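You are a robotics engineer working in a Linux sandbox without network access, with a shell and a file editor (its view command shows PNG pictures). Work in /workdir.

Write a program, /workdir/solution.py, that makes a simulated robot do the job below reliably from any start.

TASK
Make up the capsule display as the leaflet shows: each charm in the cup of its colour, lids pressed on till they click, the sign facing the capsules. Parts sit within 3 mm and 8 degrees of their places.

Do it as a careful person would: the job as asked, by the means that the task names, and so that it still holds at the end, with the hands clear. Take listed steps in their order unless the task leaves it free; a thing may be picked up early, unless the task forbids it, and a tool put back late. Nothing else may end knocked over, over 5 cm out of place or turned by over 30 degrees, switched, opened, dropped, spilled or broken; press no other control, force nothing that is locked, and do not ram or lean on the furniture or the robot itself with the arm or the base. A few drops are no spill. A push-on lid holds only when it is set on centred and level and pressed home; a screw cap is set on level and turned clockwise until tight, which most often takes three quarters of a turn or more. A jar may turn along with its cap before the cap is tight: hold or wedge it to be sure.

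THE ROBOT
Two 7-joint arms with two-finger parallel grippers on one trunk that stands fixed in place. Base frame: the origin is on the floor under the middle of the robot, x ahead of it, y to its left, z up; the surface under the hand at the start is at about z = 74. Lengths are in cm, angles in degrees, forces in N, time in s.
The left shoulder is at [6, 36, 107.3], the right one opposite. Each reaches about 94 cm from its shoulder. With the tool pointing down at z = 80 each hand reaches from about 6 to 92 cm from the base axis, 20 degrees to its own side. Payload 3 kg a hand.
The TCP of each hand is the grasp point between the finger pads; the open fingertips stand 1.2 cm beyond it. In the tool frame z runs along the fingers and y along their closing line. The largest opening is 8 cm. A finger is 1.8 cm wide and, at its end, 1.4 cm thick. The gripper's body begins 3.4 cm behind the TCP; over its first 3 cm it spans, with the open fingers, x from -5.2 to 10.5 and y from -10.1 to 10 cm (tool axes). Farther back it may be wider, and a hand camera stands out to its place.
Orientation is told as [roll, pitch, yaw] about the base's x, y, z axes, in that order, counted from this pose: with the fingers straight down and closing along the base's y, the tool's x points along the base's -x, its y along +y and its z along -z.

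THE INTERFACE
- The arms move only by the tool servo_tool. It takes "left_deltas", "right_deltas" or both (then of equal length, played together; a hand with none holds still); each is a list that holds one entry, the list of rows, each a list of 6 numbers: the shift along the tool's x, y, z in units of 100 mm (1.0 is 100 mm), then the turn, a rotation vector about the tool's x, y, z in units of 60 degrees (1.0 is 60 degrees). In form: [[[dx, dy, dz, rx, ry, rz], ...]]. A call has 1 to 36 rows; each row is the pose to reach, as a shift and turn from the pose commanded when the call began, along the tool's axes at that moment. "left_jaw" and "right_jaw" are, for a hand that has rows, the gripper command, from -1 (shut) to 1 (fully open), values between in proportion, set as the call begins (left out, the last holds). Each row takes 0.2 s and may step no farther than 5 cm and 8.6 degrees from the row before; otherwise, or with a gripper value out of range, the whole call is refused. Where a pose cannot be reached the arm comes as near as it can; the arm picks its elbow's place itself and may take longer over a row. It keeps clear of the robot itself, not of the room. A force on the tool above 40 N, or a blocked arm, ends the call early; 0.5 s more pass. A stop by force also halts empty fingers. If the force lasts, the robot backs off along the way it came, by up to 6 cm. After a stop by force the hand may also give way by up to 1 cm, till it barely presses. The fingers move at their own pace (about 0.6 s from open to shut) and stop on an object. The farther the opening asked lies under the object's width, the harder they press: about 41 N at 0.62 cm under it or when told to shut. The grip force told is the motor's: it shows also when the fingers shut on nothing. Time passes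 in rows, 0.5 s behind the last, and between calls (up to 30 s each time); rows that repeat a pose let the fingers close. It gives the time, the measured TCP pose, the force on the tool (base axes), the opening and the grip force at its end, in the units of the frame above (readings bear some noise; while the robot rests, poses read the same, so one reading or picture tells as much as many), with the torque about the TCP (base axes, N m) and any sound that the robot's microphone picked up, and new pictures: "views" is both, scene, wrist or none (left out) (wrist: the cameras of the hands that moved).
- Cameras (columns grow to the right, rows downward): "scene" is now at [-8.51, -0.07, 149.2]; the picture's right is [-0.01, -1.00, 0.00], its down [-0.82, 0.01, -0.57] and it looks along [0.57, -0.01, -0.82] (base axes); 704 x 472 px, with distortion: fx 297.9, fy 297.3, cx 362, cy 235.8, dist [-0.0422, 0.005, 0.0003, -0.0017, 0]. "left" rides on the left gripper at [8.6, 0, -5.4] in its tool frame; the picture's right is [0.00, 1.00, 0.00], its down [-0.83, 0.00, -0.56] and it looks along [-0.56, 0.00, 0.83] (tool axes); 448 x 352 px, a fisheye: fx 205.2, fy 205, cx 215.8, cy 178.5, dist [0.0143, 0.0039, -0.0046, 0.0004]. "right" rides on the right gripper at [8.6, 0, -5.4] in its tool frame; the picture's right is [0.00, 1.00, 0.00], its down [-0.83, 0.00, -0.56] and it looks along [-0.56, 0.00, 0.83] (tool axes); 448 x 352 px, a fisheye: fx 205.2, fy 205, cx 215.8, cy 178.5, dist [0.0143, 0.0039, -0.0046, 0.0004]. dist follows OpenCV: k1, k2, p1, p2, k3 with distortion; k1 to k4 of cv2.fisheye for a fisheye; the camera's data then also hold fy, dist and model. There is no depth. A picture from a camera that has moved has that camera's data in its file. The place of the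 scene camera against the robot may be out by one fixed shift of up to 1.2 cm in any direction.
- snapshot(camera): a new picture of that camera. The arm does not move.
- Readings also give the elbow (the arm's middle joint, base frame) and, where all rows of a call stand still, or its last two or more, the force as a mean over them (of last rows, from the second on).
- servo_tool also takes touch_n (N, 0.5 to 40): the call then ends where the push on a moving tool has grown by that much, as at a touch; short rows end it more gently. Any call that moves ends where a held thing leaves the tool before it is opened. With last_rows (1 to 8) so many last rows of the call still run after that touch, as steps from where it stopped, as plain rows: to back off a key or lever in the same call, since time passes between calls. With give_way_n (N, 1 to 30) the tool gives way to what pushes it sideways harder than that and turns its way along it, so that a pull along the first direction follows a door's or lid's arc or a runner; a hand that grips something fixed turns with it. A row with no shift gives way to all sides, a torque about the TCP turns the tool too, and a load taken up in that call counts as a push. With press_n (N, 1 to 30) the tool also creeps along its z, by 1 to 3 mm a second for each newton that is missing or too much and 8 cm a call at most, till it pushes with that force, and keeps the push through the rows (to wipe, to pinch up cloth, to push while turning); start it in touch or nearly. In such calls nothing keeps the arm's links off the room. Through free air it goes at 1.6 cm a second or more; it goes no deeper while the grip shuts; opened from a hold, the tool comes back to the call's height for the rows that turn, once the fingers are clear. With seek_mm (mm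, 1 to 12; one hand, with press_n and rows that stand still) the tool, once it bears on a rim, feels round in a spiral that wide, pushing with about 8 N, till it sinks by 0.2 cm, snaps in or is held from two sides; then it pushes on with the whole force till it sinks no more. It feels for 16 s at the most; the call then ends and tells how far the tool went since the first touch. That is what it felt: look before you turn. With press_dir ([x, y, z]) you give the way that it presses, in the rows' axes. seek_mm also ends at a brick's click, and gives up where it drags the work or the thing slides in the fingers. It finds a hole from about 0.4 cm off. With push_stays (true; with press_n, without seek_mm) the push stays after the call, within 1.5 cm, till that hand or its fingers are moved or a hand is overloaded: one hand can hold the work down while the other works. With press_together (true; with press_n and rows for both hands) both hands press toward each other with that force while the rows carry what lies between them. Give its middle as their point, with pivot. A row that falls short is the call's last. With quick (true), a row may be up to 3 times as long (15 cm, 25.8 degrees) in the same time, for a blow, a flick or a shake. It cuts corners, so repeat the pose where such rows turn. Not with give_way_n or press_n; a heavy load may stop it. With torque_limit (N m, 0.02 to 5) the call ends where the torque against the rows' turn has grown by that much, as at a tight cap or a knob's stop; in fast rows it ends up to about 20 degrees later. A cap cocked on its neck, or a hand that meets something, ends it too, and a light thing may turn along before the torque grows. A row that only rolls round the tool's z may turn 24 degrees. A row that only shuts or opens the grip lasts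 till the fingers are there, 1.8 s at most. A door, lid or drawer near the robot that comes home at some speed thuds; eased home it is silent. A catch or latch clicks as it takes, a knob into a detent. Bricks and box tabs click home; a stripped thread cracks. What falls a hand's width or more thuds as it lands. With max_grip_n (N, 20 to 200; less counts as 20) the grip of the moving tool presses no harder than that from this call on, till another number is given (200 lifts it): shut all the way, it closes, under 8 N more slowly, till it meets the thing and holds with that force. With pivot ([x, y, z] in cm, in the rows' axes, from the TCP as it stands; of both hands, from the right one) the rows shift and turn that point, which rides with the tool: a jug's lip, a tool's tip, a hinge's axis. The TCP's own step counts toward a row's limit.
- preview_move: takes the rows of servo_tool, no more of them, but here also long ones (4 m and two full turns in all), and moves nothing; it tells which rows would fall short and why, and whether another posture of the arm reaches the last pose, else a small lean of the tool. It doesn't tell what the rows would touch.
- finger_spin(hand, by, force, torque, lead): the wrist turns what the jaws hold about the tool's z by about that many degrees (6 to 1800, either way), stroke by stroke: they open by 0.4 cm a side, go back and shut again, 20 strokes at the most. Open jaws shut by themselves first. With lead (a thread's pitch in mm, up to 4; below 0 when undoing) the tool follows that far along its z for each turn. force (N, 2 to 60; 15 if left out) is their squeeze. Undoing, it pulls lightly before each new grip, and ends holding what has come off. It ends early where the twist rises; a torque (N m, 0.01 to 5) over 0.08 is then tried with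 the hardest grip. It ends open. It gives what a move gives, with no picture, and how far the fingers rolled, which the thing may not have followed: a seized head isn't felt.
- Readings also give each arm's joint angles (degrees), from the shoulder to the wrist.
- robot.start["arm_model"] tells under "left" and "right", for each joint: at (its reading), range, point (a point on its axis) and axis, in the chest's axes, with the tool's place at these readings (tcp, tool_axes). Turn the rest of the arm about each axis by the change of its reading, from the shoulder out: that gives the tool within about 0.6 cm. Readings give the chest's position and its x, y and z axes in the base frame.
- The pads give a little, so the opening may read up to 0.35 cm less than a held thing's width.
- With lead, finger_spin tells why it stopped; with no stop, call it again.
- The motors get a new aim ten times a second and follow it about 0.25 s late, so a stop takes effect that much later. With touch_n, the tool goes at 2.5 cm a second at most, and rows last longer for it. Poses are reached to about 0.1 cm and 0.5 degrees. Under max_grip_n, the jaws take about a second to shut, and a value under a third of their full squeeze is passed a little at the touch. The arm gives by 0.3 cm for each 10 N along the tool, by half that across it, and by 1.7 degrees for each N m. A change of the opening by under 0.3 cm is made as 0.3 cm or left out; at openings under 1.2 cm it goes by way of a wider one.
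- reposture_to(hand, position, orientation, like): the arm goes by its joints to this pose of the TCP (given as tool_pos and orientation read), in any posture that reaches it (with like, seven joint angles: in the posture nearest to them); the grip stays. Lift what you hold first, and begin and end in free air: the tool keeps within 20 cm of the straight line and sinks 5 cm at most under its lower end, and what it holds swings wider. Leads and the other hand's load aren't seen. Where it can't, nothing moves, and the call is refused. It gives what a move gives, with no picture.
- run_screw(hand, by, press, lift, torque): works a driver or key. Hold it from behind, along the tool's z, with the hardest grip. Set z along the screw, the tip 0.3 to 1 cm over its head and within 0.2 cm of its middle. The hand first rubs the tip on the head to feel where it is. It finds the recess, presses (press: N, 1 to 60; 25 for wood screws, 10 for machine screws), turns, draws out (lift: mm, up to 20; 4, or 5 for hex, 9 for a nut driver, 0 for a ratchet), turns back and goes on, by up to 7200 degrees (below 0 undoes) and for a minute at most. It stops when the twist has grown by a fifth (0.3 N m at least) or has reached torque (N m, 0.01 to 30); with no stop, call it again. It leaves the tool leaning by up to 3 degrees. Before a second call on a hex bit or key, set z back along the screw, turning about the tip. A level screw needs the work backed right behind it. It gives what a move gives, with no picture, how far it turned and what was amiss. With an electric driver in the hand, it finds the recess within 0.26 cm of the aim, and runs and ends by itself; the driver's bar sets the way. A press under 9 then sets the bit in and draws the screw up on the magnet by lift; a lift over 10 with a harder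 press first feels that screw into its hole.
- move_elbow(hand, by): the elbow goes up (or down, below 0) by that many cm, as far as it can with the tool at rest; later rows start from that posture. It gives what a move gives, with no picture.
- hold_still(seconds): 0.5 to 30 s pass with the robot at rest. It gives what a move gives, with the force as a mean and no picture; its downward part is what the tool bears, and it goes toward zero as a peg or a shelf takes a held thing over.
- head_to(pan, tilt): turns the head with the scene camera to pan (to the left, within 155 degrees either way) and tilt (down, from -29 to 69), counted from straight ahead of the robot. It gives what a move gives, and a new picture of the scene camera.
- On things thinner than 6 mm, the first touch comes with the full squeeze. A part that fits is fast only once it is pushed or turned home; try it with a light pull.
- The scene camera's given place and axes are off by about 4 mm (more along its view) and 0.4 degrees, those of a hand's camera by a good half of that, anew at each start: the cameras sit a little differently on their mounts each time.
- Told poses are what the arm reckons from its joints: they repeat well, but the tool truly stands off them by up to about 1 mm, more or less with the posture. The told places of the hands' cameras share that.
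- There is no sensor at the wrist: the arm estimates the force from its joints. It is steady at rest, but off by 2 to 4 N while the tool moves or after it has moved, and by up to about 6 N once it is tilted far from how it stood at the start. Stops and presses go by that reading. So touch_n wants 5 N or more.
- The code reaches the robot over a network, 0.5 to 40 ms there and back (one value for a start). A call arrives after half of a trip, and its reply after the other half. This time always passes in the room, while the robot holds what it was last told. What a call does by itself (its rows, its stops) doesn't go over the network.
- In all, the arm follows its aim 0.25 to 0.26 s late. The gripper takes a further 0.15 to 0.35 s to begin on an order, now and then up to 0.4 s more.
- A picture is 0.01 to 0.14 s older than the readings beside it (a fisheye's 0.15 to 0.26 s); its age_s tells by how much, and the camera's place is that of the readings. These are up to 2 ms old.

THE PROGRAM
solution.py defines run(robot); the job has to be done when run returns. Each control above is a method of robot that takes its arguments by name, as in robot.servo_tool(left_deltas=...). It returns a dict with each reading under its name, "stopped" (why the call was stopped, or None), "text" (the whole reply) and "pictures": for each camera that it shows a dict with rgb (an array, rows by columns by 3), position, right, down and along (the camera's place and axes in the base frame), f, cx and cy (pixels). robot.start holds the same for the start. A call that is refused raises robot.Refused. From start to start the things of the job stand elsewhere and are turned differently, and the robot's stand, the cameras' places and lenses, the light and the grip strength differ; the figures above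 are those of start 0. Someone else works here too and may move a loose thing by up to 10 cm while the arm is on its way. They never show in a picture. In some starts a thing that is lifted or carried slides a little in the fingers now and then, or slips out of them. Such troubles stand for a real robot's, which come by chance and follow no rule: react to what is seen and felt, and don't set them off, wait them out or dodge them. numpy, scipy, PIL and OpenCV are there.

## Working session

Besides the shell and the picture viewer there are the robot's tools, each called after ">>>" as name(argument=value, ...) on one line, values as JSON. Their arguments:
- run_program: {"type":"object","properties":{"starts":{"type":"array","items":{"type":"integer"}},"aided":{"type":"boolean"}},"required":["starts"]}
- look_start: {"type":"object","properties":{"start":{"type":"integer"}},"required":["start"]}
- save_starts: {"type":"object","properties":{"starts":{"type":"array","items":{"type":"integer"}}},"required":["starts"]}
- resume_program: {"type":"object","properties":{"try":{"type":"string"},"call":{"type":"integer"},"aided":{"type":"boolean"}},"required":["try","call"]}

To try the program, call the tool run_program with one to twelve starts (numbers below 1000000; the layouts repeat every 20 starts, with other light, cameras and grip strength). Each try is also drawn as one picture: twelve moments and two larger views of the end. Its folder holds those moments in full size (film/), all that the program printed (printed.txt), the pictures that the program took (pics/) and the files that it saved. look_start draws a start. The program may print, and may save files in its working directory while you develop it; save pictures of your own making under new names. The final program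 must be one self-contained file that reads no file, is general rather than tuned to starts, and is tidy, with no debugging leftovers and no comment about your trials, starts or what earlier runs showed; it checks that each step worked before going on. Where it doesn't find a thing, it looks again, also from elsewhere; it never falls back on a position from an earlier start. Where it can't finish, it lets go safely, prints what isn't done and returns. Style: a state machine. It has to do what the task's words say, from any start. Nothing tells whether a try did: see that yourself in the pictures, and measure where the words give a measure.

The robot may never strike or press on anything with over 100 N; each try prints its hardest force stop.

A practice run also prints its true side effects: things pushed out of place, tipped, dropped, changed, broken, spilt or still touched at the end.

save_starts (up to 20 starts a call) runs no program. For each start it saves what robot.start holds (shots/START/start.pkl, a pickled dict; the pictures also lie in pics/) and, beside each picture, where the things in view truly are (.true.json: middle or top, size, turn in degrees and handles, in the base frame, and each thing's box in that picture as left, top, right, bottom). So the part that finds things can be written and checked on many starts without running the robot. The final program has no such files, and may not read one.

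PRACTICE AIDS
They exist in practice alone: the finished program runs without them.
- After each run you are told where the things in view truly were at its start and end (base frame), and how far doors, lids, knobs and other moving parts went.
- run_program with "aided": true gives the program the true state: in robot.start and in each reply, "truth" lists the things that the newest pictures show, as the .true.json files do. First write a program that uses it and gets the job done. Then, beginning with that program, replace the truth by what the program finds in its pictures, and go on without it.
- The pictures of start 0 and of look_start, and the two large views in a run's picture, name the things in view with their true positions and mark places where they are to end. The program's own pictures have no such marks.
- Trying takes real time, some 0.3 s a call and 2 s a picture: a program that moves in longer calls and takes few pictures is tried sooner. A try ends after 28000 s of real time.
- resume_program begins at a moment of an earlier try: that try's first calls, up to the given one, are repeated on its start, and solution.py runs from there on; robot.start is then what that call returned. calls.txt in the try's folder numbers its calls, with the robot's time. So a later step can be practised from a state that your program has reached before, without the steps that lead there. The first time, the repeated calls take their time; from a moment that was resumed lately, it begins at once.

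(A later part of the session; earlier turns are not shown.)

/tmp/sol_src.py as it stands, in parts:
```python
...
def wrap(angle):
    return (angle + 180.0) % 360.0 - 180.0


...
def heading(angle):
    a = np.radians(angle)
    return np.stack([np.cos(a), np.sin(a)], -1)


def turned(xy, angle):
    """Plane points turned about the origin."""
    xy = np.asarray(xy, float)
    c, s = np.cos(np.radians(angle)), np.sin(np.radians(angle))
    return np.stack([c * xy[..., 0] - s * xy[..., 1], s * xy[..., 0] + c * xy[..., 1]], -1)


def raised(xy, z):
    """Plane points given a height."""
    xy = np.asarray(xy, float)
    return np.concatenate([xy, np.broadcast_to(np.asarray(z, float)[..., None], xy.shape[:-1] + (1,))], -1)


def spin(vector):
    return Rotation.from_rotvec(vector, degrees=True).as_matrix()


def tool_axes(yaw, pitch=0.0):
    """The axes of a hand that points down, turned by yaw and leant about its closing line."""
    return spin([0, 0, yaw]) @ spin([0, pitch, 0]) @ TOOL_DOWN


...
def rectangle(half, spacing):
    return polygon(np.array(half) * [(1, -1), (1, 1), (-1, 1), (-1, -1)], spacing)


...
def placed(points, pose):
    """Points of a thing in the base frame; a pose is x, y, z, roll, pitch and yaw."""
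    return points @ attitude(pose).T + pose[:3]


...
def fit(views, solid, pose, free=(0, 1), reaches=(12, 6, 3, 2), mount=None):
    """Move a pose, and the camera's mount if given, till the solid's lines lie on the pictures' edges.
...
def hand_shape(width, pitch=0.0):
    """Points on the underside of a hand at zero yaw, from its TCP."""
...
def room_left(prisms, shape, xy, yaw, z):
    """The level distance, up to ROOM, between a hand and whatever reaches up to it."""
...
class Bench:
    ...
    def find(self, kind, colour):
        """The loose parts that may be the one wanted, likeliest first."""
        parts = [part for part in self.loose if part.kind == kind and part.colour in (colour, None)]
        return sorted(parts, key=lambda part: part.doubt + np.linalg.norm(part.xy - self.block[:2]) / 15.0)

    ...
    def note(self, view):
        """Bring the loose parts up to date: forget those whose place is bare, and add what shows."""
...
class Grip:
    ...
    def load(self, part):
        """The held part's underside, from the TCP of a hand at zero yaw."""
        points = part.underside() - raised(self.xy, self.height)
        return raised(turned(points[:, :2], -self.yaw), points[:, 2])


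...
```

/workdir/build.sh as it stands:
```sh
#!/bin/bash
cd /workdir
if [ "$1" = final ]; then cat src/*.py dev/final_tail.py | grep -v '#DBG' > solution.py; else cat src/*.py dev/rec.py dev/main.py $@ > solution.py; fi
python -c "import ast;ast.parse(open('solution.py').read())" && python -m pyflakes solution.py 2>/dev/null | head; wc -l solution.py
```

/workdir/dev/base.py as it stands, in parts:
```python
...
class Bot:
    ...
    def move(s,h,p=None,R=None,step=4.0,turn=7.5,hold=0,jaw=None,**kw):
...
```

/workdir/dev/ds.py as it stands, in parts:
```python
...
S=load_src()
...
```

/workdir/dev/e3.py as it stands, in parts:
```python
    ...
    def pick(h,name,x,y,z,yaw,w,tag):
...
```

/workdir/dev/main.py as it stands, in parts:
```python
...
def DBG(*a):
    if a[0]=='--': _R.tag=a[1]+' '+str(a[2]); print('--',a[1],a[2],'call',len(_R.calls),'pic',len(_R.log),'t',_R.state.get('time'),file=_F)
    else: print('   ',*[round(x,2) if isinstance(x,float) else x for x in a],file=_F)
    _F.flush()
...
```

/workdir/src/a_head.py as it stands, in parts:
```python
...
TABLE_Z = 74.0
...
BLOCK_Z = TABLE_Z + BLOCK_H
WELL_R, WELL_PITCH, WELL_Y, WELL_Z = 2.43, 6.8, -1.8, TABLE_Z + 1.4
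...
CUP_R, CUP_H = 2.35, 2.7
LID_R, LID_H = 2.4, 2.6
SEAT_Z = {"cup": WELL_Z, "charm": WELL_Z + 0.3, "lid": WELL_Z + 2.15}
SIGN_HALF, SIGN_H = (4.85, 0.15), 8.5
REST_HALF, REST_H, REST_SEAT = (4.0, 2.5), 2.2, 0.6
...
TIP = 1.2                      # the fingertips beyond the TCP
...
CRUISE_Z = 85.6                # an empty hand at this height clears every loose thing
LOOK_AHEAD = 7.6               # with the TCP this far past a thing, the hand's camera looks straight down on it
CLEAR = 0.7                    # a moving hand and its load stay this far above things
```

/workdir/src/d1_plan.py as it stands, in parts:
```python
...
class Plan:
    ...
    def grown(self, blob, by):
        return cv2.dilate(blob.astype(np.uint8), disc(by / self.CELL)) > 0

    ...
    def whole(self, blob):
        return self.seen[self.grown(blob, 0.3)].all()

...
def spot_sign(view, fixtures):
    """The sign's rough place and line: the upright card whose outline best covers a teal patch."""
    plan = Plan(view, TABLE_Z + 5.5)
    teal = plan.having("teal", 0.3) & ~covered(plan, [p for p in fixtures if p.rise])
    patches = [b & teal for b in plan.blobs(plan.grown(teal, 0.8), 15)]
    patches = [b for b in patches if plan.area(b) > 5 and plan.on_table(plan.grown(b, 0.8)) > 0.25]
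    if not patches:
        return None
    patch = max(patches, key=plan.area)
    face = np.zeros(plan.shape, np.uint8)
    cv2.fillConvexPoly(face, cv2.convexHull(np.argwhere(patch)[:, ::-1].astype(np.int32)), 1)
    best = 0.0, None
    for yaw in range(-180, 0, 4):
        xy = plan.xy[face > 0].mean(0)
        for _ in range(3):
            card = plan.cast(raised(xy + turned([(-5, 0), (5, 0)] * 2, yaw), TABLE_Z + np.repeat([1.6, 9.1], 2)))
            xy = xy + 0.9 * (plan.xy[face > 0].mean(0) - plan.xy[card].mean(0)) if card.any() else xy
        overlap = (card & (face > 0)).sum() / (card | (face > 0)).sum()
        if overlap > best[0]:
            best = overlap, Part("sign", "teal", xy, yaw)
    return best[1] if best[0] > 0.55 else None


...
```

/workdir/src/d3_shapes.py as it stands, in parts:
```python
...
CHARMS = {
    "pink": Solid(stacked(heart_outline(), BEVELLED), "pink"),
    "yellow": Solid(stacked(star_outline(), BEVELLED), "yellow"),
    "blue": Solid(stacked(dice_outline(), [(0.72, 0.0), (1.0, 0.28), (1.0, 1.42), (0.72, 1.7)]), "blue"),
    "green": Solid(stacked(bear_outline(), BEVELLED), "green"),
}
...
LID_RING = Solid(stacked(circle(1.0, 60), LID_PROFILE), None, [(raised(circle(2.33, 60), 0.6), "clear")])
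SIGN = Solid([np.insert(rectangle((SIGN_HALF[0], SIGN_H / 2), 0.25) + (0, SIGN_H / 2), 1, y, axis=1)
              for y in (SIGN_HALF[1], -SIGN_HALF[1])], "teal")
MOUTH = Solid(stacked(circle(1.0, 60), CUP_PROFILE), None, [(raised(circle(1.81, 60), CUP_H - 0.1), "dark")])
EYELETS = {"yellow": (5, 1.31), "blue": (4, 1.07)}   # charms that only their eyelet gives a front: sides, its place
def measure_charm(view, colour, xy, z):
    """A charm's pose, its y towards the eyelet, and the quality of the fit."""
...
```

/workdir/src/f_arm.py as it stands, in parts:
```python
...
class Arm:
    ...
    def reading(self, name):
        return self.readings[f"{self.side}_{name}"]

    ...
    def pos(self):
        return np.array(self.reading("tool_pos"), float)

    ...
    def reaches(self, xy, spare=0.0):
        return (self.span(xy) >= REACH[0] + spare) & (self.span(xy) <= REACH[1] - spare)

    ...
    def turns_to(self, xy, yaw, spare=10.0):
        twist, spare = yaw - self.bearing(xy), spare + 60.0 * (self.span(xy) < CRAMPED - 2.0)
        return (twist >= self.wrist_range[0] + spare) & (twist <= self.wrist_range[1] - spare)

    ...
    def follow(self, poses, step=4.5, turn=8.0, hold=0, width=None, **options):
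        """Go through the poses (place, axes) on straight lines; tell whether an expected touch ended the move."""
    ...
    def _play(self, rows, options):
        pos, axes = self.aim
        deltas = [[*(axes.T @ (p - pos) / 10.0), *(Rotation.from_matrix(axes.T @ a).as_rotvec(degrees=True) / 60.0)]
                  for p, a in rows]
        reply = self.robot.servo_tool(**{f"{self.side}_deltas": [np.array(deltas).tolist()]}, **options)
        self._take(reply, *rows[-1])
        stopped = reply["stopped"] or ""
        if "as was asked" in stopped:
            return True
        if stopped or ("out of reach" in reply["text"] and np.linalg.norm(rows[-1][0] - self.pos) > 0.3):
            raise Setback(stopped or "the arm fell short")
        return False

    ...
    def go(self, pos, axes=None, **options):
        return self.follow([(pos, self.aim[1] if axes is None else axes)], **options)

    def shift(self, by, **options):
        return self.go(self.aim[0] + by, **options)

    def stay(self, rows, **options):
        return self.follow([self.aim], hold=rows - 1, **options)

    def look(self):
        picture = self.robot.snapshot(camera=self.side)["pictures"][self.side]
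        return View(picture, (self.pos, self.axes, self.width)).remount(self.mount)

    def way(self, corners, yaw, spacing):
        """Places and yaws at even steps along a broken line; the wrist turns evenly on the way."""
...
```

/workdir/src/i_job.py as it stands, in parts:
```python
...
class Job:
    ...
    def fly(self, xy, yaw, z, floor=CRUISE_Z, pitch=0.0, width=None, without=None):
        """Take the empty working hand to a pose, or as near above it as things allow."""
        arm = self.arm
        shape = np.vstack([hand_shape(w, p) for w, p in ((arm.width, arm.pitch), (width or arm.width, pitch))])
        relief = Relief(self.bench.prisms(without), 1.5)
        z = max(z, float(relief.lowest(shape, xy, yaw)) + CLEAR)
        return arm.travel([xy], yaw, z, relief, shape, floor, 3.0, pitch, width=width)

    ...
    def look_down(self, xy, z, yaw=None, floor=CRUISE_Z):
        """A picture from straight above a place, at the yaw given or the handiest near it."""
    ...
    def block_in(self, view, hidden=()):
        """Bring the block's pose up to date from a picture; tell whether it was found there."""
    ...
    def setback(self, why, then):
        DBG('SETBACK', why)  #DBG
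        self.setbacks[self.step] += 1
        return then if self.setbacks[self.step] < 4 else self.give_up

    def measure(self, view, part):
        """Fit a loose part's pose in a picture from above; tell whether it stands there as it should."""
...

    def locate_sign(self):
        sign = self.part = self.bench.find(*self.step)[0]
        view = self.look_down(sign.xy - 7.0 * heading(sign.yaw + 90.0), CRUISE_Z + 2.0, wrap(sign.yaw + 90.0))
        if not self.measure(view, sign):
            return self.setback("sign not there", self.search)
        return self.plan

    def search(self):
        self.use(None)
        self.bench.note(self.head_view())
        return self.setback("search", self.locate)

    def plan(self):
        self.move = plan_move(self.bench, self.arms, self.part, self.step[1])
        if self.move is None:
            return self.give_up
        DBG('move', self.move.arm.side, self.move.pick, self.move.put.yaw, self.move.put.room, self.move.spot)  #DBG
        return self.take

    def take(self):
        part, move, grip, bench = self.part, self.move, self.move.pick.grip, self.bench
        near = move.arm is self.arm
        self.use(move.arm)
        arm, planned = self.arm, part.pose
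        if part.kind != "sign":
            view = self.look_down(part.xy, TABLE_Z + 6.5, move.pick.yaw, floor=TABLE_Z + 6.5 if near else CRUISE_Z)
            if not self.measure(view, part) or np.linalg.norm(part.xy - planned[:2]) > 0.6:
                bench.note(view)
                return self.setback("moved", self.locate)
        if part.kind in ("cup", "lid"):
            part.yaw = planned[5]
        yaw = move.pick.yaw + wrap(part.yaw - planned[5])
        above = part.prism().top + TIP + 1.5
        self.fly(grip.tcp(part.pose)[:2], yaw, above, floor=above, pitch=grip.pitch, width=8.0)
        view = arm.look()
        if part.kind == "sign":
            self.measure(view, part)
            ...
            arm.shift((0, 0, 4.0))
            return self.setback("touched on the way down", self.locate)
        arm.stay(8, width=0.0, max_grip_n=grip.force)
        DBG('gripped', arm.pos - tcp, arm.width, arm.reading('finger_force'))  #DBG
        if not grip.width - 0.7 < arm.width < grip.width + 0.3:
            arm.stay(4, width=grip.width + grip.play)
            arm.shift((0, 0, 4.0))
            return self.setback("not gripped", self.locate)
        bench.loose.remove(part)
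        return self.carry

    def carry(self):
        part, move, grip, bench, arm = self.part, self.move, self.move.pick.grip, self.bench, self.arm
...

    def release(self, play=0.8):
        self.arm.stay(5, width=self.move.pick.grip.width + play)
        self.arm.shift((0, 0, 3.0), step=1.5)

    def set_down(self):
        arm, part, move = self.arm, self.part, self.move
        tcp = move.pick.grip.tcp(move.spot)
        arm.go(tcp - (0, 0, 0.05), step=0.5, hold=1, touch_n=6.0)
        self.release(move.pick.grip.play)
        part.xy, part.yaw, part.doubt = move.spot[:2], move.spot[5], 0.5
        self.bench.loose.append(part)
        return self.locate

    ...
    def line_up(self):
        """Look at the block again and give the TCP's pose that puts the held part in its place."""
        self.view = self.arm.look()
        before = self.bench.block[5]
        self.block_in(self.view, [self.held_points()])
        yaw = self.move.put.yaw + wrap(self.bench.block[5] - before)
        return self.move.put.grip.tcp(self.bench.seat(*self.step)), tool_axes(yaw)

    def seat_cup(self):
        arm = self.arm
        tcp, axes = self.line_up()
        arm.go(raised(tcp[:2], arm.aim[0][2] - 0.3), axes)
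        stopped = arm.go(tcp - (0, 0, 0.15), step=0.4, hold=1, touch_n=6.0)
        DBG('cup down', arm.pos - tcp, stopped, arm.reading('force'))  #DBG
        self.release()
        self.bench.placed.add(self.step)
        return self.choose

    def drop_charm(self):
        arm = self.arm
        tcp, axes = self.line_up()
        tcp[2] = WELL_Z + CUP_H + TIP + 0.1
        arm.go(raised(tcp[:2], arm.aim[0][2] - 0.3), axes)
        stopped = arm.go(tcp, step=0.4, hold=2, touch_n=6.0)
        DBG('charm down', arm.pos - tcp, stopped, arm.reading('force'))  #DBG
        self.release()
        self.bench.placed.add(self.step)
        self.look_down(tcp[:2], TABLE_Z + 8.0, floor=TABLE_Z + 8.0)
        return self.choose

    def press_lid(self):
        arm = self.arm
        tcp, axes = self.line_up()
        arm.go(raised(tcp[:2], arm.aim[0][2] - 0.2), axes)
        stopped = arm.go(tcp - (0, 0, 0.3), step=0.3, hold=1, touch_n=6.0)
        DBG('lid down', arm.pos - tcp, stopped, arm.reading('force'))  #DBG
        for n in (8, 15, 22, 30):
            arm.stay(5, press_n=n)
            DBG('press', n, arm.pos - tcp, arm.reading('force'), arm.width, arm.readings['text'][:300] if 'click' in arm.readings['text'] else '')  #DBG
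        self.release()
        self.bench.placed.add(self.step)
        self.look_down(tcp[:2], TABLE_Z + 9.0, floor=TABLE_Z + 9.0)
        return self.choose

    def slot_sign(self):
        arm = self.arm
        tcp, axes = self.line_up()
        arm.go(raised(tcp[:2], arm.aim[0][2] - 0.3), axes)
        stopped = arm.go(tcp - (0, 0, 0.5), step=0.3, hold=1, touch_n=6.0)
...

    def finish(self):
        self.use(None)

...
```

View /workdir/v/in.png

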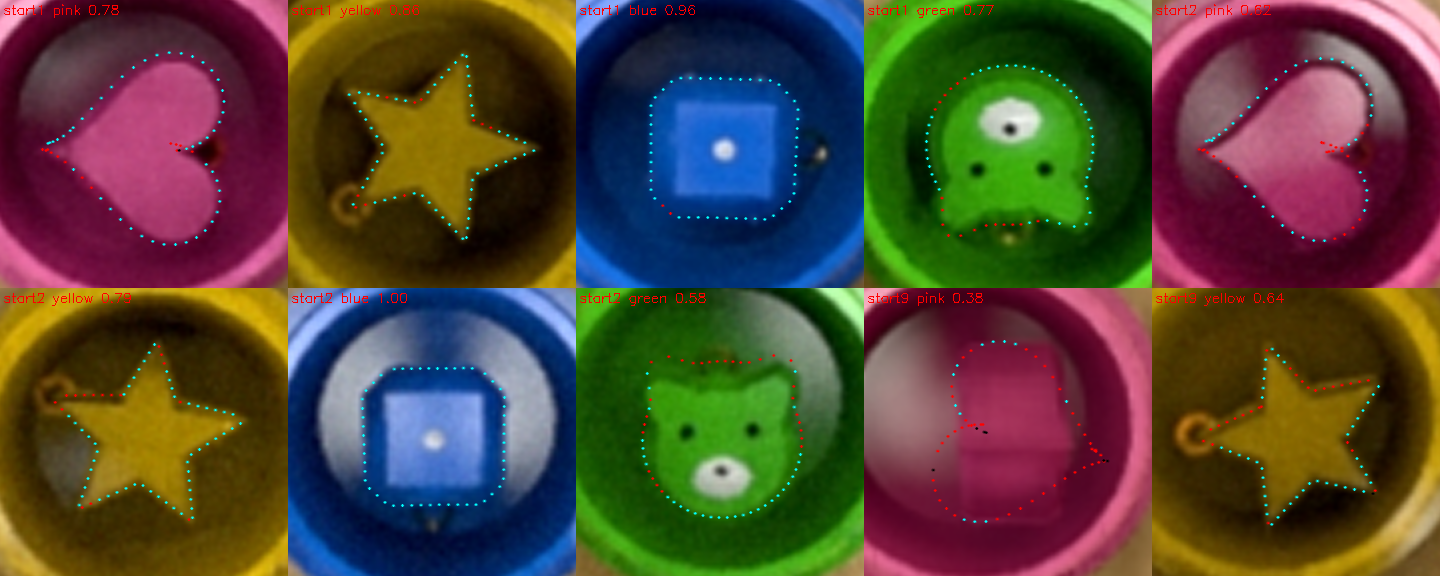

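```bash
cd /workdir; cat > dev/sub.py <<'E'
def sub(f,a,b):
    f='/workdir/src/'+f; s=open(f).read(); assert s.count(a)==1,(f,s.count(a),a); open(f,'w').write(s.replace(a,b))
def between(f,a,b,new):
    f='/workdir/src/'+f; s=open(f).read(); i=s.index(a); j=len(s) if b is None else s.index(b,i); open(f,'w').write(s[:i]+new+s[j:])
E
cd dev; python - <<'E'
from sub import *
sub('a_head.py','"charm": WELL_Z + 0.3,','"charm": WELL_Z + 0.38,')
sub('a_head.py','SIGN_HALF, SIGN_H = (4.85, 0.15), 8.5','SIGN_HALF, SIGN_H = (5.0, 0.15), 8.5')
sub('d3_shapes.py','rectangle((SIGN_HALF[0], SIGN_H / 2), 0.25)','rectangle((4.85, SIGN_H / 2), 0.25)')
sub('d1_plan.py','''    patch = max(patches, key=plan.area)
''','''    patch = max(patches, key=plan.area)
    if view.tool is not None and not plan.whole(plan.grown(patch, 0.8)):
        return None
''')
sub('f_arm.py','''        if "as was asked" in stopped:
''','''        if "as was asked" in stopped or "seek_mm" in options:
''')
f='i_job.py'
between(f,'    def locate_sign(self):','    def search(self):','''    def locate_sign(self):
        """See the sign from its front, then along its edge."""
        bench, views = self.bench, []
        sign = bench.find(*self.step)[0]
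        views.append(self.look_down(sign.xy - 7.0 * heading(sign.yaw + 90.0), CRUISE_Z + 3.0, wrap(sign.yaw + 90.0)))
        bench.note(views[0])
        sign = self.part = bench.find(*self.step)[0]
        if not self.measure(views[0], sign):
            return self.setback("sign not there", self.search)
        self.front_view = views[0]
        return self.plan

''')
sub(f,'''            self.measure(view, part)
            yaw = move.pick.yaw + wrap(part.yaw - planned[5])
''','''            pose, quality = fit([self.front_view, view], SIGN, part.pose, (0, 1, 5), (6, 3, 2))
            DBG('sign', pose, quality)  #DBG
            part.xy, part.yaw = pose[:2], pose[5]
            yaw = move.pick.yaw + wrap(part.yaw - planned[5])
''')
sub(f,'''        bench.loose.remove(part)
        return self.carry
''','''        bench.loose.remove(part)
        arm.look()  #DBG
        return self.carry
''')
between(f,'    def release(self','    def set_down','''    def release(self, play=0.8):
        self.arm.stay(5, width=self.arm.width + play)
        self.arm.shift((0, 0, 4.0), step=1.0, hold=1)

''')
between(f,'    def seat_cup(self):','    def finish(self):','''    def seat_cup(self):
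        arm = self.arm
        tcp, axes = self.line_up()
        arm.go(raised(tcp[:2], arm.aim[0][2] - 0.3), axes)
        touched = arm.go(tcp - (0, 0, 0.15), step=0.4, hold=1, touch_n=6.0)
        DBG('cup down', arm.pos - tcp, touched, arm.reading('force'))  #DBG
        self.release(1.0)
        return self.check_cup

    def look_into(self):
        """A picture from above the capsule in work, and its cup's pose with the quality of the fit."""
        bench = self.bench
        bench.placed.add(self.step)
        view = self.look_down(bench.seat(*self.step)[:2], TABLE_Z + 8.5, floor=TABLE_Z + 8.5)
        self.block_in(view)
        return view, *fit([view], MOUTH, bench.seat("cup", self.step[1]), (0, 1, 2), (8, 4, 2))

    def check_cup(self):
        _, pose, quality = self.look_into()
        DBG('cup in', pose - self.bench.seat(*self.step), quality)  #DBG
        return self.choose

    def drop_charm(self):
        arm = self.arm
        tcp, axes = self.line_up()
        tcp[2] = WELL_Z + CUP_H + TIP + 0.1
        arm.go(raised(tcp[:2], arm.aim[0][2] - 0.3), axes)
        touched = arm.go(tcp, step=0.4, hold=2, touch_n=6.0)
        DBG('charm down', arm.pos - tcp, touched, arm.reading('force'))  #DBG
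        arm.stay(6, width=arm.width + 0.45)
        arm.shift((0, 0, 2.5), step=1.0)
        return self.check_charm

    def check_charm(self):
        colour = self.step[1]
        view, cup, _ = self.look_into()
        seat = self.bench.seat(*self.step)
        pose, quality = measure_charm(view, colour, cup[:2], seat[2])
        sides = EYELETS.get(colour, (1,))[0]
        self.miss = cup[:2] - pose[:2], wrap(sides * (seat[5] - pose[5])) / sides
        DBG('charm in', cup - seat, self.miss, quality)  #DBG
        if np.linalg.norm(self.miss[0]) > NUDGE[0] or abs(self.miss[1]) > NUDGE[1]:
            return self.setback("charm askew", self.nudge_charm) if self.setbacks[self.step] < 3 else self.choose
        return self.choose

    def nudge_charm(self):
        """Press one fingertip on the charm in its cup and slide it to the middle."""
        arm, bench, (shift, turn) = self.arm, self.bench, self.miss
        seat, turn = bench.seat(*self.step), float(np.clip(turn, -50.0, 50.0))
        top = seat[2] + CHARMS[self.step[1]].rings[..., 2].max() + TIP
        prisms, shape = bench.prisms(but=self.step[1]), hand_shape(8.0)

        def tcp(xy, yaw, side):
            return xy - turned((0.0, side * 4.7), yaw)

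        def merit(way):
            yaws = way[0] + np.array([0.0, turn])
            places = tcp(seat[:2], yaws, way[1])
            return (room_left(prisms, shape, places, yaws, top).min() - abs(way[0] - arm.yaw) / 200.0
                    - 10.0 * np.any(~arm.turns_to(places, yaws) | ~arm.reaches(places)))

        yaw, side = max(((yaw, side) for yaw in arm.yaw + np.arange(-180, 181, 15) for side in (1, -1)), key=merit)
        begin = seat[:2] - 0.6 * shift
        self.fly(tcp(begin, yaw, side), yaw, top + 2.0, floor=TABLE_Z + 7.0, width=8.0)
        touched = arm.go(raised(tcp(begin, yaw, side), top - 0.3), step=0.3, touch_n=5.0)
        DBG('nudge', yaw, side, touched, arm.pos[2] - top, arm.reading('force'))  #DBG
        z = arm.aim[0][2]
        arm.follow([(raised(tcp(begin + share * 1.1 * shift, yaw + share * turn, side), z), tool_axes(yaw + share * turn))
                    for share in np.r_[0, 0, 0, np.linspace(0, 1, 12)]], hold=1, press_n=5.0)
        DBG('nudged', arm.pos[2] - top, arm.reading('force'))  #DBG
        arm.shift((0, 0, 3.0), step=0.6, hold=1)
        return self.check_charm

    def press_lid(self):
        arm = self.arm
        tcp, axes = self.line_up()
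        arm.go(raised(tcp[:2], arm.aim[0][2] - 0.2), axes)
        touched = arm.go(tcp - (0, 0, 0.3), step=0.3, hold=1, touch_n=6.0)
        DBG('lid down', arm.pos - tcp, touched, arm.reading('force'))  #DBG
        arm.heard = ""
        for force in (10, 24, 30):
            if "snap" not in arm.heard:
                arm.stay(6, press_n=force)
                DBG('press', force, arm.pos - tcp, arm.reading('force'), arm.width, arm.heard)  #DBG
        self.release(1.0)
        self.look_into()
        return self.choose

    def slot_sign(self):
        """Set one corner of the sign into the slot, slide it to the slot's end, level the sign and push it home."""
        arm = self.arm
        tcp, axes = self.line_up()
        corner = np.array([SIGN_HALF[0], 0.0, self.move.pick.grip.height])
        end = tcp + axes @ corner

        def pose(inset, depth, pitch):
            leant = axes @ spin([0, pitch, 0])
            return raised(end[:2] - inset * axes[:2, 0], BLOCK_Z - depth) - leant @ corner, leant

        arm.go(*pose(0.8, -0.5, -7.0), turn=3.0, hold=1)
        touched = arm.go(*pose(0.8, 0.7, -7.0), step=0.2, hold=1, touch_n=5.0)
        DBG('corner', touched, arm.pos - pose(0.8, 0.0, -7.0)[0], arm.reading('force'))  #DBG
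        if touched:
            arm.stay(8, press_n=8.0, seek_mm=3)
            DBG('seek', arm.pos - pose(0.8, 0.0, -7.0)[0], arm.reading('force'), arm.readings['stopped'])  #DBG
            end += axes[:, 1] * ((arm.pos - pose(0.8, 0.0, -7.0)[0]) @ axes[:, 1])
        arm.look()  #DBG
        arm.follow([pose(0.8, 0.7, -7.0), pose(-0.25, 0.7, -6.0)], step=0.2, hold=1)
        DBG('slid', arm.pos - pose(-0.25, 0.7, -6.0)[0], arm.reading('force'))  #DBG
        touched = arm.follow([pose(-0.25, 0.7, -6.0 + k) for k in range(1, 7)] + [pose(-0.15, 1.0, 0.0), pose(0.0, 2.3, 0.0)],
                             step=0.2, hold=1, touch_n=8.0)
        DBG('sign down', touched, arm.pos - tcp, arm.reading('force'))  #DBG
        arm.look()  #DBG
        self.release(2.0)
        self.bench.placed.add(self.step)
        return self.choose

''')
sub('a_head.py','CLEAR = 0.7 ','NUDGE = (0.18, 5.0)            # a charm that lies farther off its place is put right\nCLEAR = 0.7 ')
E
cat > /workdir/dev/e_only.py <<'E'


# ---- experiment: some steps only
STEPS=[('cup','pink'),('cup','green'),('charm','pink'),('charm','green'),('sign','teal')]
NUDGE=(0.05,2.0)
E
cd ..; ./build.sh dev/e_only.py
```

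```text
1507 solution.py
```

>>> run_program(starts=[1,2,5,13], aided=true)

```text
start 1: the program ran to its end; ended at 266 s after 131 calls; force stops 0; side effects: none; picture: runs/012_start1/film.png
truly, at the start (base frame, cm): capsule display block middle [48.4, 5.6, 75.2], turned -91.0 degrees; capsule cup middle [36.8, -5.8, 75.3], turned 152.0 degrees; heart charm middle [29.7, -2.0, 74.6], turned 28.0 degrees; capsule cup middle [55.5, 24.4, 75.3], turned 69.0 degrees; star charm middle [36.7, 4.4, 74.6], turned 123.0 degrees; capsule cup middle [38.0, 27.3, 75.3], turned -179.0 degrees; dice charm middle [32.0, -17.4, 74.8], turned -58.0 degrees; capsule cup middle [60.5, 33.5, 75.3], turned 122.0 degrees; bear charm middle [53.6, 36.3, 74.6], turned 177.0 degrees; capsule sign middle [49.8, -22.9, 78.8], turned -74.0 degrees; capsule lid middle [39.1, -15.4, 75.3], turned -92.0 degrees; capsule lid middle [59.3, -11.7, 75.3], turned -105.0 degrees; capsule lid middle [29.2, -24.9, 75.3], turned 171.0 degrees; capsule lid middle [40.5, -25.9, 75.3], turned 87.0 degrees; bead loop middle [89.9, 29.5, 104.1], turned -86.0 degrees; sign rest middle [49.8, -22.9, 75.1], turned -74.0 degrees
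truly, at the end (base frame, cm): capsule display block middle [48.4, 5.4, 75.2], turned -91.0 degrees; capsule cup middle [46.9, 15.6, 76.7], turned 151.0 degrees; heart charm middle [46.8, 15.6, 76.4], turned -91.0 degrees; capsule cup middle [55.5, 24.4, 75.3], turned 69.0 degrees; star charm middle [36.7, 4.4, 74.6], turned 123.0 degrees; capsule cup middle [38.0, 27.3, 75.3], turned -179.0 degrees; dice charm middle [32.0, -17.4, 74.8], turned -58.0 degrees; capsule cup middle [46.4, -4.7, 76.7], turned 120.0 degrees; bear charm middle [46.4, -4.7, 76.4], turned -94.0 degrees; capsule sign middle [52.2, 5.2, 79.6], turned -91.0 degrees; capsule lid middle [39.1, -15.4, 75.3], turned -92.0 degrees; capsule lid middle [59.3, -11.7, 75.3], turned -105.0 degrees; capsule lid middle [29.2, -24.9, 75.3], turned 171.0 degrees; capsule lid middle [40.5, -25.9, 75.3], turned 87.0 degrees; screw-on key ring middle [39.9, 46.5, 77.0], turned -90.0 degrees; star bead middle [40.0, 51.2, 75.4], turned -90.0 degrees

start 2: the program ran to its end; ended at 270 s after 135 calls; force stops 0; side effects: none; picture: runs/012_start2/film.png
truly, at the start (base frame, cm): capsule display block middle [55.2, 9.9, 75.2], turned 92.0 degrees; capsule cup middle [32.6, 42.1, 75.3], turned 158.0 degrees; heart charm middle [38.4, 19.8, 74.6], turned 26.0 degrees; capsule cup middle [39.8, 12.9, 75.3], turned 67.0 degrees; star charm middle [55.9, 29.3, 74.6], turned -173.0 degrees; capsule cup middle [31.3, 19.6, 75.3], turned 106.0 degrees; dice charm middle [38.2, 5.2, 74.8], turned 172.0 degrees; capsule cup middle [42.0, 34.7, 75.3], turned -91.0 degrees; bear charm middle [36.8, 28.7, 74.6], turned 13.0 degrees; capsule sign middle [57.8, -11.5, 78.8], turned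 -60.0 degrees; capsule lid middle [41.6, -17.9, 75.3], turned -59.0 degrees; capsule lid middle [37.2, -26.4, 75.3], turned 108.0 degrees; capsule lid middle [40.2, -0.7, 75.3], turned -60.0 degrees; capsule lid middle [34.2, -10.1, 75.3], turned 177.0 degrees; cracked bead middle [56.1, 46.6, 75.6], turned -95.0 degrees; sign rest middle [57.8, -11.5, 75.1], turned -60.0 degrees
truly, at the end (base frame, cm): capsule display block middle [55.2, 9.9, 75.2], turned 92.0 degrees; capsule cup middle [57.4, -0.2, 76.7], turned -177.0 degrees; heart charm middle [57.4, -0.2, 76.4], turned 92.0 degrees; capsule cup middle [39.8, 12.9, 75.3], turned 67.0 degrees; star charm middle [55.9, 29.3, 74.6], turned -173.0 degrees; capsule cup middle [31.3, 19.6, 75.3], turned 106.0 degrees; dice charm middle [38.2, 5.2, 74.8], turned 172.0 degrees; capsule cup middle [56.5, 20.1, 76.7], turned -89.0 degrees; bear charm middle [44.4, 21.9, 74.6], turned -144.0 degrees; capsule sign middle [57.8, -11.5, 78.8], turned -60.0 degrees; capsule lid middle [41.6, -17.9, 75.3], turned -59.0 degrees; capsule lid middle [37.2, -26.4, 75.3], turned 108.0 degrees; capsule lid middle [40.2, -0.7, 75.3], turned -60.0 degrees; capsule lid middle [34.2, -10.1, 75.3], turned 177.0 degrees; screw-on key ring middle [44.9, 46.5, 77.0], turned -90.0 degrees; star bead middle [45.0, 51.2, 75.4], turned -90.0 degrees
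Not done: [('charm', 'green'), ('sign', 'teal')]

start 5: the program ran to its end; ended at 387 s after 180 calls; force stops 0; side effects: none; picture: runs/012_start5/film.png
truly, at the start (base frame, cm): capsule display block middle [54.5, -4.2, 75.2], turned -89.0 degrees; capsule cup middle [62.7, 28.8, 75.3], turned -171.0 degrees; heart charm middle [43.1, -6.3, 74.6], turned 41.0 degrees; capsule cup middle [64.9, -11.1, 75.3], turned -161.0 degrees; star charm middle [43.8, -0.7, 74.6], turned -70.0 degrees; capsule cup middle [46.7, 17.6, 75.3], turned 36.0 degrees; dice charm middle [52.2, -30.8, 74.8], turned 89.0 degrees; capsule cup middle [41.0, 6.0, 75.3], turned 45.0 degrees; bear charm middle [36.7, 25.2, 74.6], turned 51.0 degrees; capsule sign middle [63.0, -32.5, 78.8], turned -62.0 degrees; capsule lid middle [33.9, -12.1, 75.3], turned 66.0 degrees; capsule lid middle [33.9, -33.1, 75.3], turned -35.0 degrees; capsule lid middle [58.0, -22.5, 75.3], turned 0.0 degrees; capsule lid middle [41.3, -20.6, 75.3], turned -92.0 degrees; leaflet middle [83.1, -9.4, 87.3], turned -82.0 degrees; bead loop middle [94.9, 19.5, 104.1], turned -86.0 degrees
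truly, at the end (base frame, cm): capsule display block middle [54.5, -4.3, 75.2], turned -89.0 degrees; capsule cup middle [52.7, 5.9, 76.7], turned -170.0 degrees; heart charm middle [52.7, 5.9, 76.4], turned -90.0 degrees; capsule cup middle [64.9, -11.1, 75.3], turned -161.0 degrees; star charm middle [43.8, -0.7, 74.6], turned -70.0 degrees; capsule cup middle [46.7, 17.6, 75.3], turned 36.0 degrees; dice charm middle [52.2, -30.8, 74.8], turned 89.0 degrees; capsule cup middle [52.9, -14.4, 76.7], turned 45.0 degrees; bear charm middle [52.9, -14.4, 76.4], turned -93.0 degrees; capsule sign middle [58.5, -4.3, 79.6], turned -89.0 degrees; capsule lid middle [33.9, -12.1, 75.3], turned 66.0 degrees; capsule lid middle [33.9, -33.1, 75.3], turned -35.0 degrees; capsule lid middle [58.0, -22.5, 75.3], turned 0.0 degrees; capsule lid middle [41.3, -20.6, 75.3], turned -92.0 degrees; letter bead middle [44.9, 50.4, 75.6], turned -95.0 degrees; flower bead middle [44.9, 45.8, 75.4], turned -90.0 degrees

start 13: the program ran to its end; ended at 317 s after 148 calls; force stops 0; side effects: none; picture: runs/012_start13/film.png
truly, at the start (base frame, cm): capsule display block middle [53.4, -3.0, 75.2], turned 91.0 degrees; capsule cup middle [32.8, 21.6, 75.3], turned 84.0 degrees; heart charm middle [57.3, 22.7, 74.6], turned -159.0 degrees; capsule cup middle [27.6, 10.5, 75.3], turned 7.0 degrees; star charm middle [37.8, -14.9, 74.6], turned 34.0 degrees; capsule cup middle [44.4, 31.4, 75.3], turned -53.0 degrees; dice charm middle [37.8, -19.1, 74.8], turned 170.0 degrees; capsule cup middle [45.2, 19.6, 75.3], turned 96.0 degrees; bear charm middle [63.8, 28.8, 74.6], turned -140.0 degrees; capsule sign middle [48.2, -26.6, 78.8], turned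 -90.0 degrees; capsule lid middle [29.7, -30.4, 75.3], turned -124.0 degrees; capsule lid middle [40.1, -28.0, 75.3], turned 99.0 degrees; capsule lid middle [28.8, -19.9, 75.3], turned -104.0 degrees; capsule lid middle [39.8, -4.6, 75.3], turned 130.0 degrees; bead loop middle [89.9, 24.5, 104.1], turned -86.0 degrees; bead loop middle [89.9, 33.5, 104.1], turned -91.0 degrees
truly, at the end (base frame, cm): capsule display block middle [53.4, -3.1, 75.2], turned 91.0 degrees; capsule cup middle [55.4, -13.2, 76.7], turned 84.0 degrees; heart charm middle [55.5, -13.2, 76.4], turned 91.0 degrees; capsule cup middle [27.6, 10.5, 75.3], turned 7.0 degrees; star charm middle [37.8, -14.9, 74.6], turned 34.0 degrees; capsule cup middle [44.4, 31.4, 75.3], turned -53.0 degrees; dice charm middle [37.8, -19.1, 74.8], turned 170.0 degrees; capsule cup middle [55.2, 7.0, 76.7], turned 98.0 degrees; bear charm middle [55.0, 7.1, 76.4], turned 95.0 degrees; capsule sign middle [49.6, -3.1, 79.6], turned 91.0 degrees; capsule lid middle [29.7, -30.4, 75.3], turned -124.0 degrees; capsule lid middle [40.1, -28.0, 75.3], turned 99.0 degrees; capsule lid middle [28.8, -19.9, 75.3], turned -104.0 degrees; capsule lid middle [39.8, -4.6, 75.3], turned 130.0 degrees; letter bead middle [39.9, 55.4, 75.6], turned -95.0 degrees; flower bead middle [39.9, 50.8, 75.4], turned -90.0 degrees
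```

```bash
cd /workdir; for s in 1 2 5 13; do echo == $s; grep -E "cup in|charm in|nudge[d ]|corner|seek|slid|sign|SETB" runs/012_start$s/debug.txt | grep -v "^--" | cut -c1-200; done; grep -A40 "locate ('charm', 'green" runs/012_start2/debug.txt | cut -c1-200 | head -60
```

```text
== 1
    cup in [ 0.05 -0.07 -0.05  0.    0.    0.  ] 0.98
    cup in [-0.06  0.06 -0.01  0.    0.    0.  ] 1.0
    charm in [ 0.06 -0.06 -0.41  0.    0.    0.  ] (array([0.01, 0.01]), np.float64(-0.9826579891395113)) 0.8
    charm in [-0.06  0.07 -0.4   0.    0.    0.  ] (array([-0.06,  0.01]), np.float64(-2.304512053988333)) 0.77
    SETBACK charm askew
    nudge -1.2 -1 True 0.06 [-1.7, 1.3, 1.6]
    nudged -0.02 [-1.7, 2.3, 4.9]
    charm in [-0.06  0.03 -0.38  0.    0.    0.  ] (array([0.01, 0.02]), np.float64(-0.0898379793441677)) 0.78
    measure sign [ 49.81 -23.01  74.6    0.     0.   -74.31] 0.74
    sign [ 49.87 -23.02  74.6    0.     0.   -74.02] 0.82
    corner False [-0.01  0.04 -0.65] [-1.1, 1.4, 0.0]
    slid [0.   0.17 0.01] [0.4, 2.3, 1.7]
    sign down True [ 0.04 -0.26  0.65] [0.7, -0.8, 1.8]
== 2
    SETBACK stopped in row 7 (left hand): the held thing left the tool; the commanded pose is now the measured one
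    SETBACK lost
    SETBACK not what it seemed
    cup in [-0.07  0.02 -0.03  0.    0.    0.  ] 1.0
    cup in [-0.03  0.   -0.02  0.    0.    0.  ] 1.0
    charm in [-0.09  0.02 -0.41  0.    0.    0.  ] (array([0.17, 0.17]), np.float64(-8.979467531181456)) 0.78
    SETBACK charm askew
    nudge 62.44 -1 True 0.04 [-0.4, -0.1, 2.2]
    nudged 0.0 [-1.7, -1.3, 4.3]
    charm in [-0.04  0.07 -0.39  0.    0.    0.  ] (array([ 0.12, -0.03]), np.float64(0.7002103923252889)) 0.78
    SETBACK charm askew
    nudge 53.46 -1 False 0.0 [-0.4, -0.9, 5.1]
    nudged 0.0 [-0.1, 1.0, 5.1]
    charm in [ 0.06  0.04 -0.4   0.    0.    0.  ] (array([0.06, 0.12]), np.float64(-1.0353958422853111)) 0.8
    SETBACK charm askew
    nudge 54.16 -1 True 0.04 [-0.3, 0.2, 2.7]
    nudged 0.02 [0.2, -0.5, 4.2]
    charm in [ 0.07  0.05 -0.41  0.    0.    0.  ] (array([0.03, 0.04]), np.float64(0.15653967322720064)) 0.7
    SETBACK stopped in row 30 (left hand): the held thing left the tool; the commanded pose is now the measured one
    SETBACK lost
    SETBACK not what it seemed
    SETBACK search
== 5
    cup in [0.01 0.03 0.01 0.   0.   0.  ] 1.0
    cup in [ 0.01 -0.02 -0.03  0.    0.    0.  ] 1.0
    charm in [ 0.01  0.01 -0.39  0.    0.    0.  ] (array([0.08, 0.11]), np.float64(0.3368347164628176)) 0.81
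    SETBACK charm askew
    nudge -89.4 1 True 0.07 [-0.7, 0.4, 1.5]
    nudged 0.01 [-1.2, -0.4, 5.3]
    charm in [ 0.1   0.04 -0.38  0.    0.    0.  ] (array([ 0.03, -0.11]), np.float64(0.9222631264320285)) 0.84
    SETBACK charm askew
    nudge -89.07 1 True 0.06 [0.8, 1.1, 0.4]
    nudged 0.04 [-0.4, 0.7, 4.4]
    charm in [ 0.12  0.02 -0.39  0.    0.    0.  ] (array([-0.01, -0.13]), np.float64(-0.8797521280658884)) 0.83
    SETBACK charm askew
    nudge -88.14 1 True 0.06 [1.0, -0.1, 0.2]
    nudged -0.01 [0.1, 1.1, 4.9]
    charm in [ 0.1  -0.06 -0.37  0.    0.    0.  ] (array([-0.04, -0.05]), np.float64(0.07046776827371559)) 0.8
    SETBACK not gripped
    SETBACK not where it was
    charm in [ 0.   -0.03 -0.36  0.    0.    0.  ] (array([0.05, 0.48]), np.float64(-7.077295898884586)) 0.55
    SETBACK charm askew
    nudge 0.44 1 True 0.03 [-1.3, 0.2, 2.5]
    nudged 0.02 [-0.1, -1.0, 5.1]
    charm in [ 0.06  0.07 -0.39  0.    0.    0.  ] (array([ 0.1 , -0.02]), np.float64(1.6585288941707859)) 0.67
    measure sign [ 62.87 -32.73  74.6    0.     0.   -62.  ] 0.73
    sign [ 62.93 -32.73  74.6    0.     0.   -61.81] 0.82
    corner False [-0.02 -0.02 -0.84] [-1.7, -0.2, 0.5]
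    slid [-0.04  0.1  -0.05] [-1.6, 3.3, 1.4]
    sign down True [ 0.02 -0.23  0.55] [-1.5, -0.1, 2.6]
== 13
    cup in [ 0.07  0.07 -0.02  0.    0.    0.  ] 1.0
    cup in [ 0.03 -0.02  0.01  0.    0.    0.  ] 1.0
    charm in [ 0.07  0.01 -0.46  0.    0.    0.  ] (array([0.14, 0.03]), np.float64(-0.2395376149486026)) 0.77
    SETBACK charm askew
    nudge -94.29 1 False -0.02 [-2.4, -1.5, 4.5]
    nudged -0.04 [-3.0, -2.3, 5.8]
    charm in [ 0.12  0.05 -0.41  0.    0.    0.  ] (array([ 0.02, -0.01]), np.float64(0.8785949435280145)) 0.72
    charm in [-0.   -0.05 -0.38  0.    0.    0.  ] (array([ 0.16, -0.12]), np.float64(-1.2157266917726588)) 0.65
    SETBACK charm askew
    nudge -179.25 -1 True 0.85 [-1.9, -0.5, -0.2]
    nudged -0.04 [-1.6, 1.1, 4.6]
    charm in [ 0.06 -0.1  -0.38  0.    0.    0.  ] (array([ 0.08, -0.04]), np.float64(0.6386147255370531)) 0.62
    SETBACK charm askew
    nudge -180.47 -1 True 0.0 [-2.8, -1.4, 1.7]
    nudged -0.04 [-2.8, 0.4, 5.6]
    charm in [ 0.09 -0.1  -0.39  0.    0.    0.  ] (array([-0.  ,  0.01]), np.float64(2.79830932730664)) 0.62
    SETBACK charm askew
    nudge -179.83 -1 True 0.01 [-0.7, -0.6, 1.3]
    nudged -0.06 [-0.6, 0.9, 6.7]
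    charm in [ 0.09 -0.1  -0.37  0.    0.    0.  ] (array([ 0.09, -0.01]), np.float64(-2.863248509692909)) 0.65
    measure sign [ 48.02 -26.64  74.6    0.     0.   -90.34] 0.71
    sign [ 48.11 -26.59  74.6    0.     0.   -90.52] 0.7
    corner False [ 0.06 -0.04 -0.61] [-0.7, -0.8, -0.6]
    slid [0.05 0.1  0.09] [0.3, 2.9, -1.2]
    sign down True [ 0.09 -0.12  0.67] [-0.1, 1.5, 0.5]
-- locate ('charm', 'green') call 118 pic 35 t 237.4
    measure charm [36.9  28.66 74.    0.    0.    9.16] 0.9
-- plan ('charm', 'green') call 120 pic 36 t 240.8
    move left Stance(grip=Grip(yaw=270, xy=(0, 0.1), height=1.9, width=2.0, force=20.0, penalty=0.0, pitch=0.0, play=1.5), yaw=np.float64(-80.83605589132782), room=2.0, merit=np.float64(-0.21896401935
-- take ('charm', 'green') call 120 pic 36 t 240.8
    measure charm [36.93 28.66 74.    0.    0.   15.09] 0.82
    confirm [-0.02  0.05  0.    0.    0.    0.  ] 0.55
    gripped [ 0.1   0.09 -0.02] 1.89 18.1
-- carry ('charm', 'green') call 129 pic 39 t 255.9
    SETBACK stopped in row 30 (left hand): the held thing left the tool; the commanded pose is now the measured one
-- recover ('charm', 'green') call 130 pic 39 t 262.5
    SETBACK lost
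-- locate ('charm', 'green') call 131 pic 39 t 263.7
    measure charm [ 49.14  23.12  74.     0.     0.   270.1 ] 0.12
    SETBACK not what it seemed
-- locate ('charm', 'green') call 133 pic 40 t 265.9
-- search ('charm', 'green') call 133 pic 40 t 265.9
    SETBACK search
-- give_up ('charm', 'green') call 135 pic 41 t 270.4
```

```bash
cd /workdir/dev; cat > t_slip.py <<'E'
from ds import *
np.set_printoptions(precision=1,suppress=True,linewidth=200)
R=S.Rotation
for d in sorted(glob.glob('/workdir/runs/'+sys.argv[1])):
    if not os.path.exists(d+'/calls.pkl'): continue
    st,calls=pickle.load(open(d+'/calls.pkl','rb')); prev=st; log=None
    for i,(n,k,r) in enumerate(calls):
        if r.get('stopped') and 'left the tool' in r['stopped']:
            h='left' if 'left_deltas' in k else 'right'
            rows=np.array(k[h+'_deltas'][0]); p=np.array(prev[h+'_tool_pos']); A=R.from_euler('xyz',prev[h+'_orientation'],degrees=True).as_matrix()@S.TOOL_DOWN
            P=p+rows[:,:3]@A.T*10; row=int(re.search(r'row (\d+)',r['stopped'])[1])
            log=log or pickle.load(open(d+'/log.pkl','rb'))
            tag=[l['tag'] for l in log if l['call']<=i][-1]
            print(d[14:],i,tag,'t',prev['time'],r['time'],'row',row,'/',len(rows),'from',p,'rows',P[max(0,row-4)],P[min(row,len(P))-1],'now',r[h+'_tool_pos'],'w',r[h+'_grip_width'],r.get('heard'))
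            before=[l for l in log if l['call']<=i][-1]['truth']; nxt=[l for l in log if l['call']>i]
            if nxt and before:
                for t in nxt[0]['truth']:
                    if any(w in t['name'] for w in('cup','charm','lid','capsule sign')) and np.linalg.norm(t['centre'][:2]-np.array(r[h+'_tool_pos'][:2]))<16 and not any(np.linalg.norm(np.array(t['centre'])-b['centre'])<0.3 for b in before+st['truth']): print('     ->',t)
        if 'time' in r and 'left_tool_pos' in r: prev=r
E
python t_slip.py '0*'; grep -B12 -A12 -m1 "left the tool" ../runs/012_start2/debug.txt | cut -c1-150; grep -B8 -A14 "not gripped" ../runs/012_start5/debug.txt | cut -c1-150
```

```text
012_start2 34 take ('cup', 'pink') t 81.4 84.0 row 7 / 36 from [32.6 42.2 76.7] rows [35.5 41.5 79.4] [39.8 40.5 82.4] now [39.63, 40.64, 82.36] w 3.11 None
     -> {'name': 'capsule cup', 'centre': [36.5, 41.3, 75.3], 'size': [4.7, 4.7, 2.7], 'yaw': 163.0, 'tilt': 0, 'foot_top_z': [74.0, 76.7]}
012_start2 129 take ('charm', 'green') t 255.9 262.5 row 30 / 36 from [37.  28.9 75.9] rows [45.2 23.8 79.5] [49.5 22.4 80. ] now [48.49, 22.74, 79.81] w 0.98 None
     -> {'name': 'bear charm', 'centre': [44.4, 21.9, 74.6], 'size': [2.0, 2.1, 1.3], 'yaw': -144.0, 'tilt': 180, 'foot_top_z': [74.0, 75.3]}
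    head [-0.07  0.84 -0.32  0.33 -0.02  0.17]
    calib [(array([55.2 ,  9.93, 74.  ,  0.  ,  0.  , 92.06]), 1.0), (array([ 55.2 ,   9.93,  74.  ,   0.  ,   0.  , 272.07]), 0.4921156373193167)] [-
-- choose None call 21 pic 9 t 55.8
-- locate ('cup', 'pink') call 23 pic 9 t 66.0
    measure cup [32.7  42.16 74.    0.    0.    0.  ] 0.8
-- plan ('cup', 'pink') call 25 pic 10 t 68.6
    move left Stance(grip=Grip(yaw=30, xy=(0, 0), height=2.7, width=4.7, force=20.0, penalty=0.0, pitch=0.0, play=1.5), yaw=np.float64(30.0), room=2.0
-- take ('cup', 'pink') call 25 pic 10 t 68.6
    measure cup [32.68 42.21 74.    0.    0.    0.  ] 0.93
    confirm [-0.03 -0.03  0.    0.    0.    0.  ] 0.98
    gripped [-0.04  0.    0.  ] 4.58 18.2
-- carry ('cup', 'pink') call 34 pic 13 t 81.4
    SETBACK stopped in row 7 (left hand): the held thing left the tool; the commanded pose is now the measured one
-- recover ('cup', 'pink') call 35 pic 13 t 84.0
    SETBACK lost
-- locate ('cup', 'pink') call 36 pic 13 t 85.0
    measure cup [38.83 40.95 74.    0.    0.    0.  ] 0.3
    SETBACK not what it seemed
-- locate ('cup', 'pink') call 38 pic 14 t 87.2
    measure cup [36.62 41.37 74.    0.    0.    0.  ] 1.0
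-- plan ('cup', 'pink') call 40 pic 15 t 89.4
    move left Stance(grip=Grip(yaw=10, xy=(0, 0), height=2.7, width=4.7, force=20.0, penalty=0.0, pitch=0.0, play=1.5), yaw=np.float64(10.0), room=2.0
-- take ('cup', 'pink') call 40 pic 15 t 89.4
    measure cup [36.64 41.42 74.    0.    0.    0.  ] 1.0
    confirm [-0.04 -0.05  0.    0.    0.    0.  ] 0.98
-- locate ('charm', 'green') call 102 pic 30 t 219.1
    measure charm [36.78 25.02 74.    0.    0.   48.92] 0.97
-- plan ('charm', 'green') call 104 pic 31 t 226.1
    move right Stance(grip=Grip(yaw=90, xy=(0, 0.1), height=1.9, width=2.0, force=20.0, penalty=0.0, pitch=0.0, play=1.5), yaw=np.float64(138.91691672
-- take ('charm', 'green') call 104 pic 31 t 226.1
    measure charm [36.84 25.04 74.    0.    0.   52.54] 0.82
    confirm [-0.26  0.2   0.    0.    0.    0.  ] 0.0
    gripped [ 0.06 -0.05  0.  ] 0.0 12.9
    SETBACK not gripped
-- locate ('charm', 'green') call 114 pic 33 t 245.5
    SETBACK not where it was
-- locate ('charm', 'green') call 116 pic 34 t 248.0
    measure charm [41.55 29.98 74.    0.    0.   47.32] 0.93
-- plan ('charm', 'green') call 118 pic 35 t 250.4
    move left Stance(grip=Grip(yaw=40, xy=(0, 0), height=1.75, width=2.4, force=20.0, penalty=0.55, pitch=-15, play=1.1), yaw=np.float64(87.3155006472
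-- take ('charm', 'green') call 118 pic 35 t 250.4
    measure charm [41.47 30.12 74.    0.    0.   42.77] 0.95
    confirm [-0.08 -0.18  0.    0.    0.    0.  ] 0.42
    gripped [-0.01 -0.01  0.03] 2.29 19.2
-- carry ('charm', 'green') call 129 pic 38 t 281.1
    carried [array([35., 19.]), array([35., 19.])] 76.45 2.29
-- set_down ('charm', 'green') call 130 pic 38 t 284.8
-- locate ('charm', 'green') call 133 pic 38 t 289.5
```

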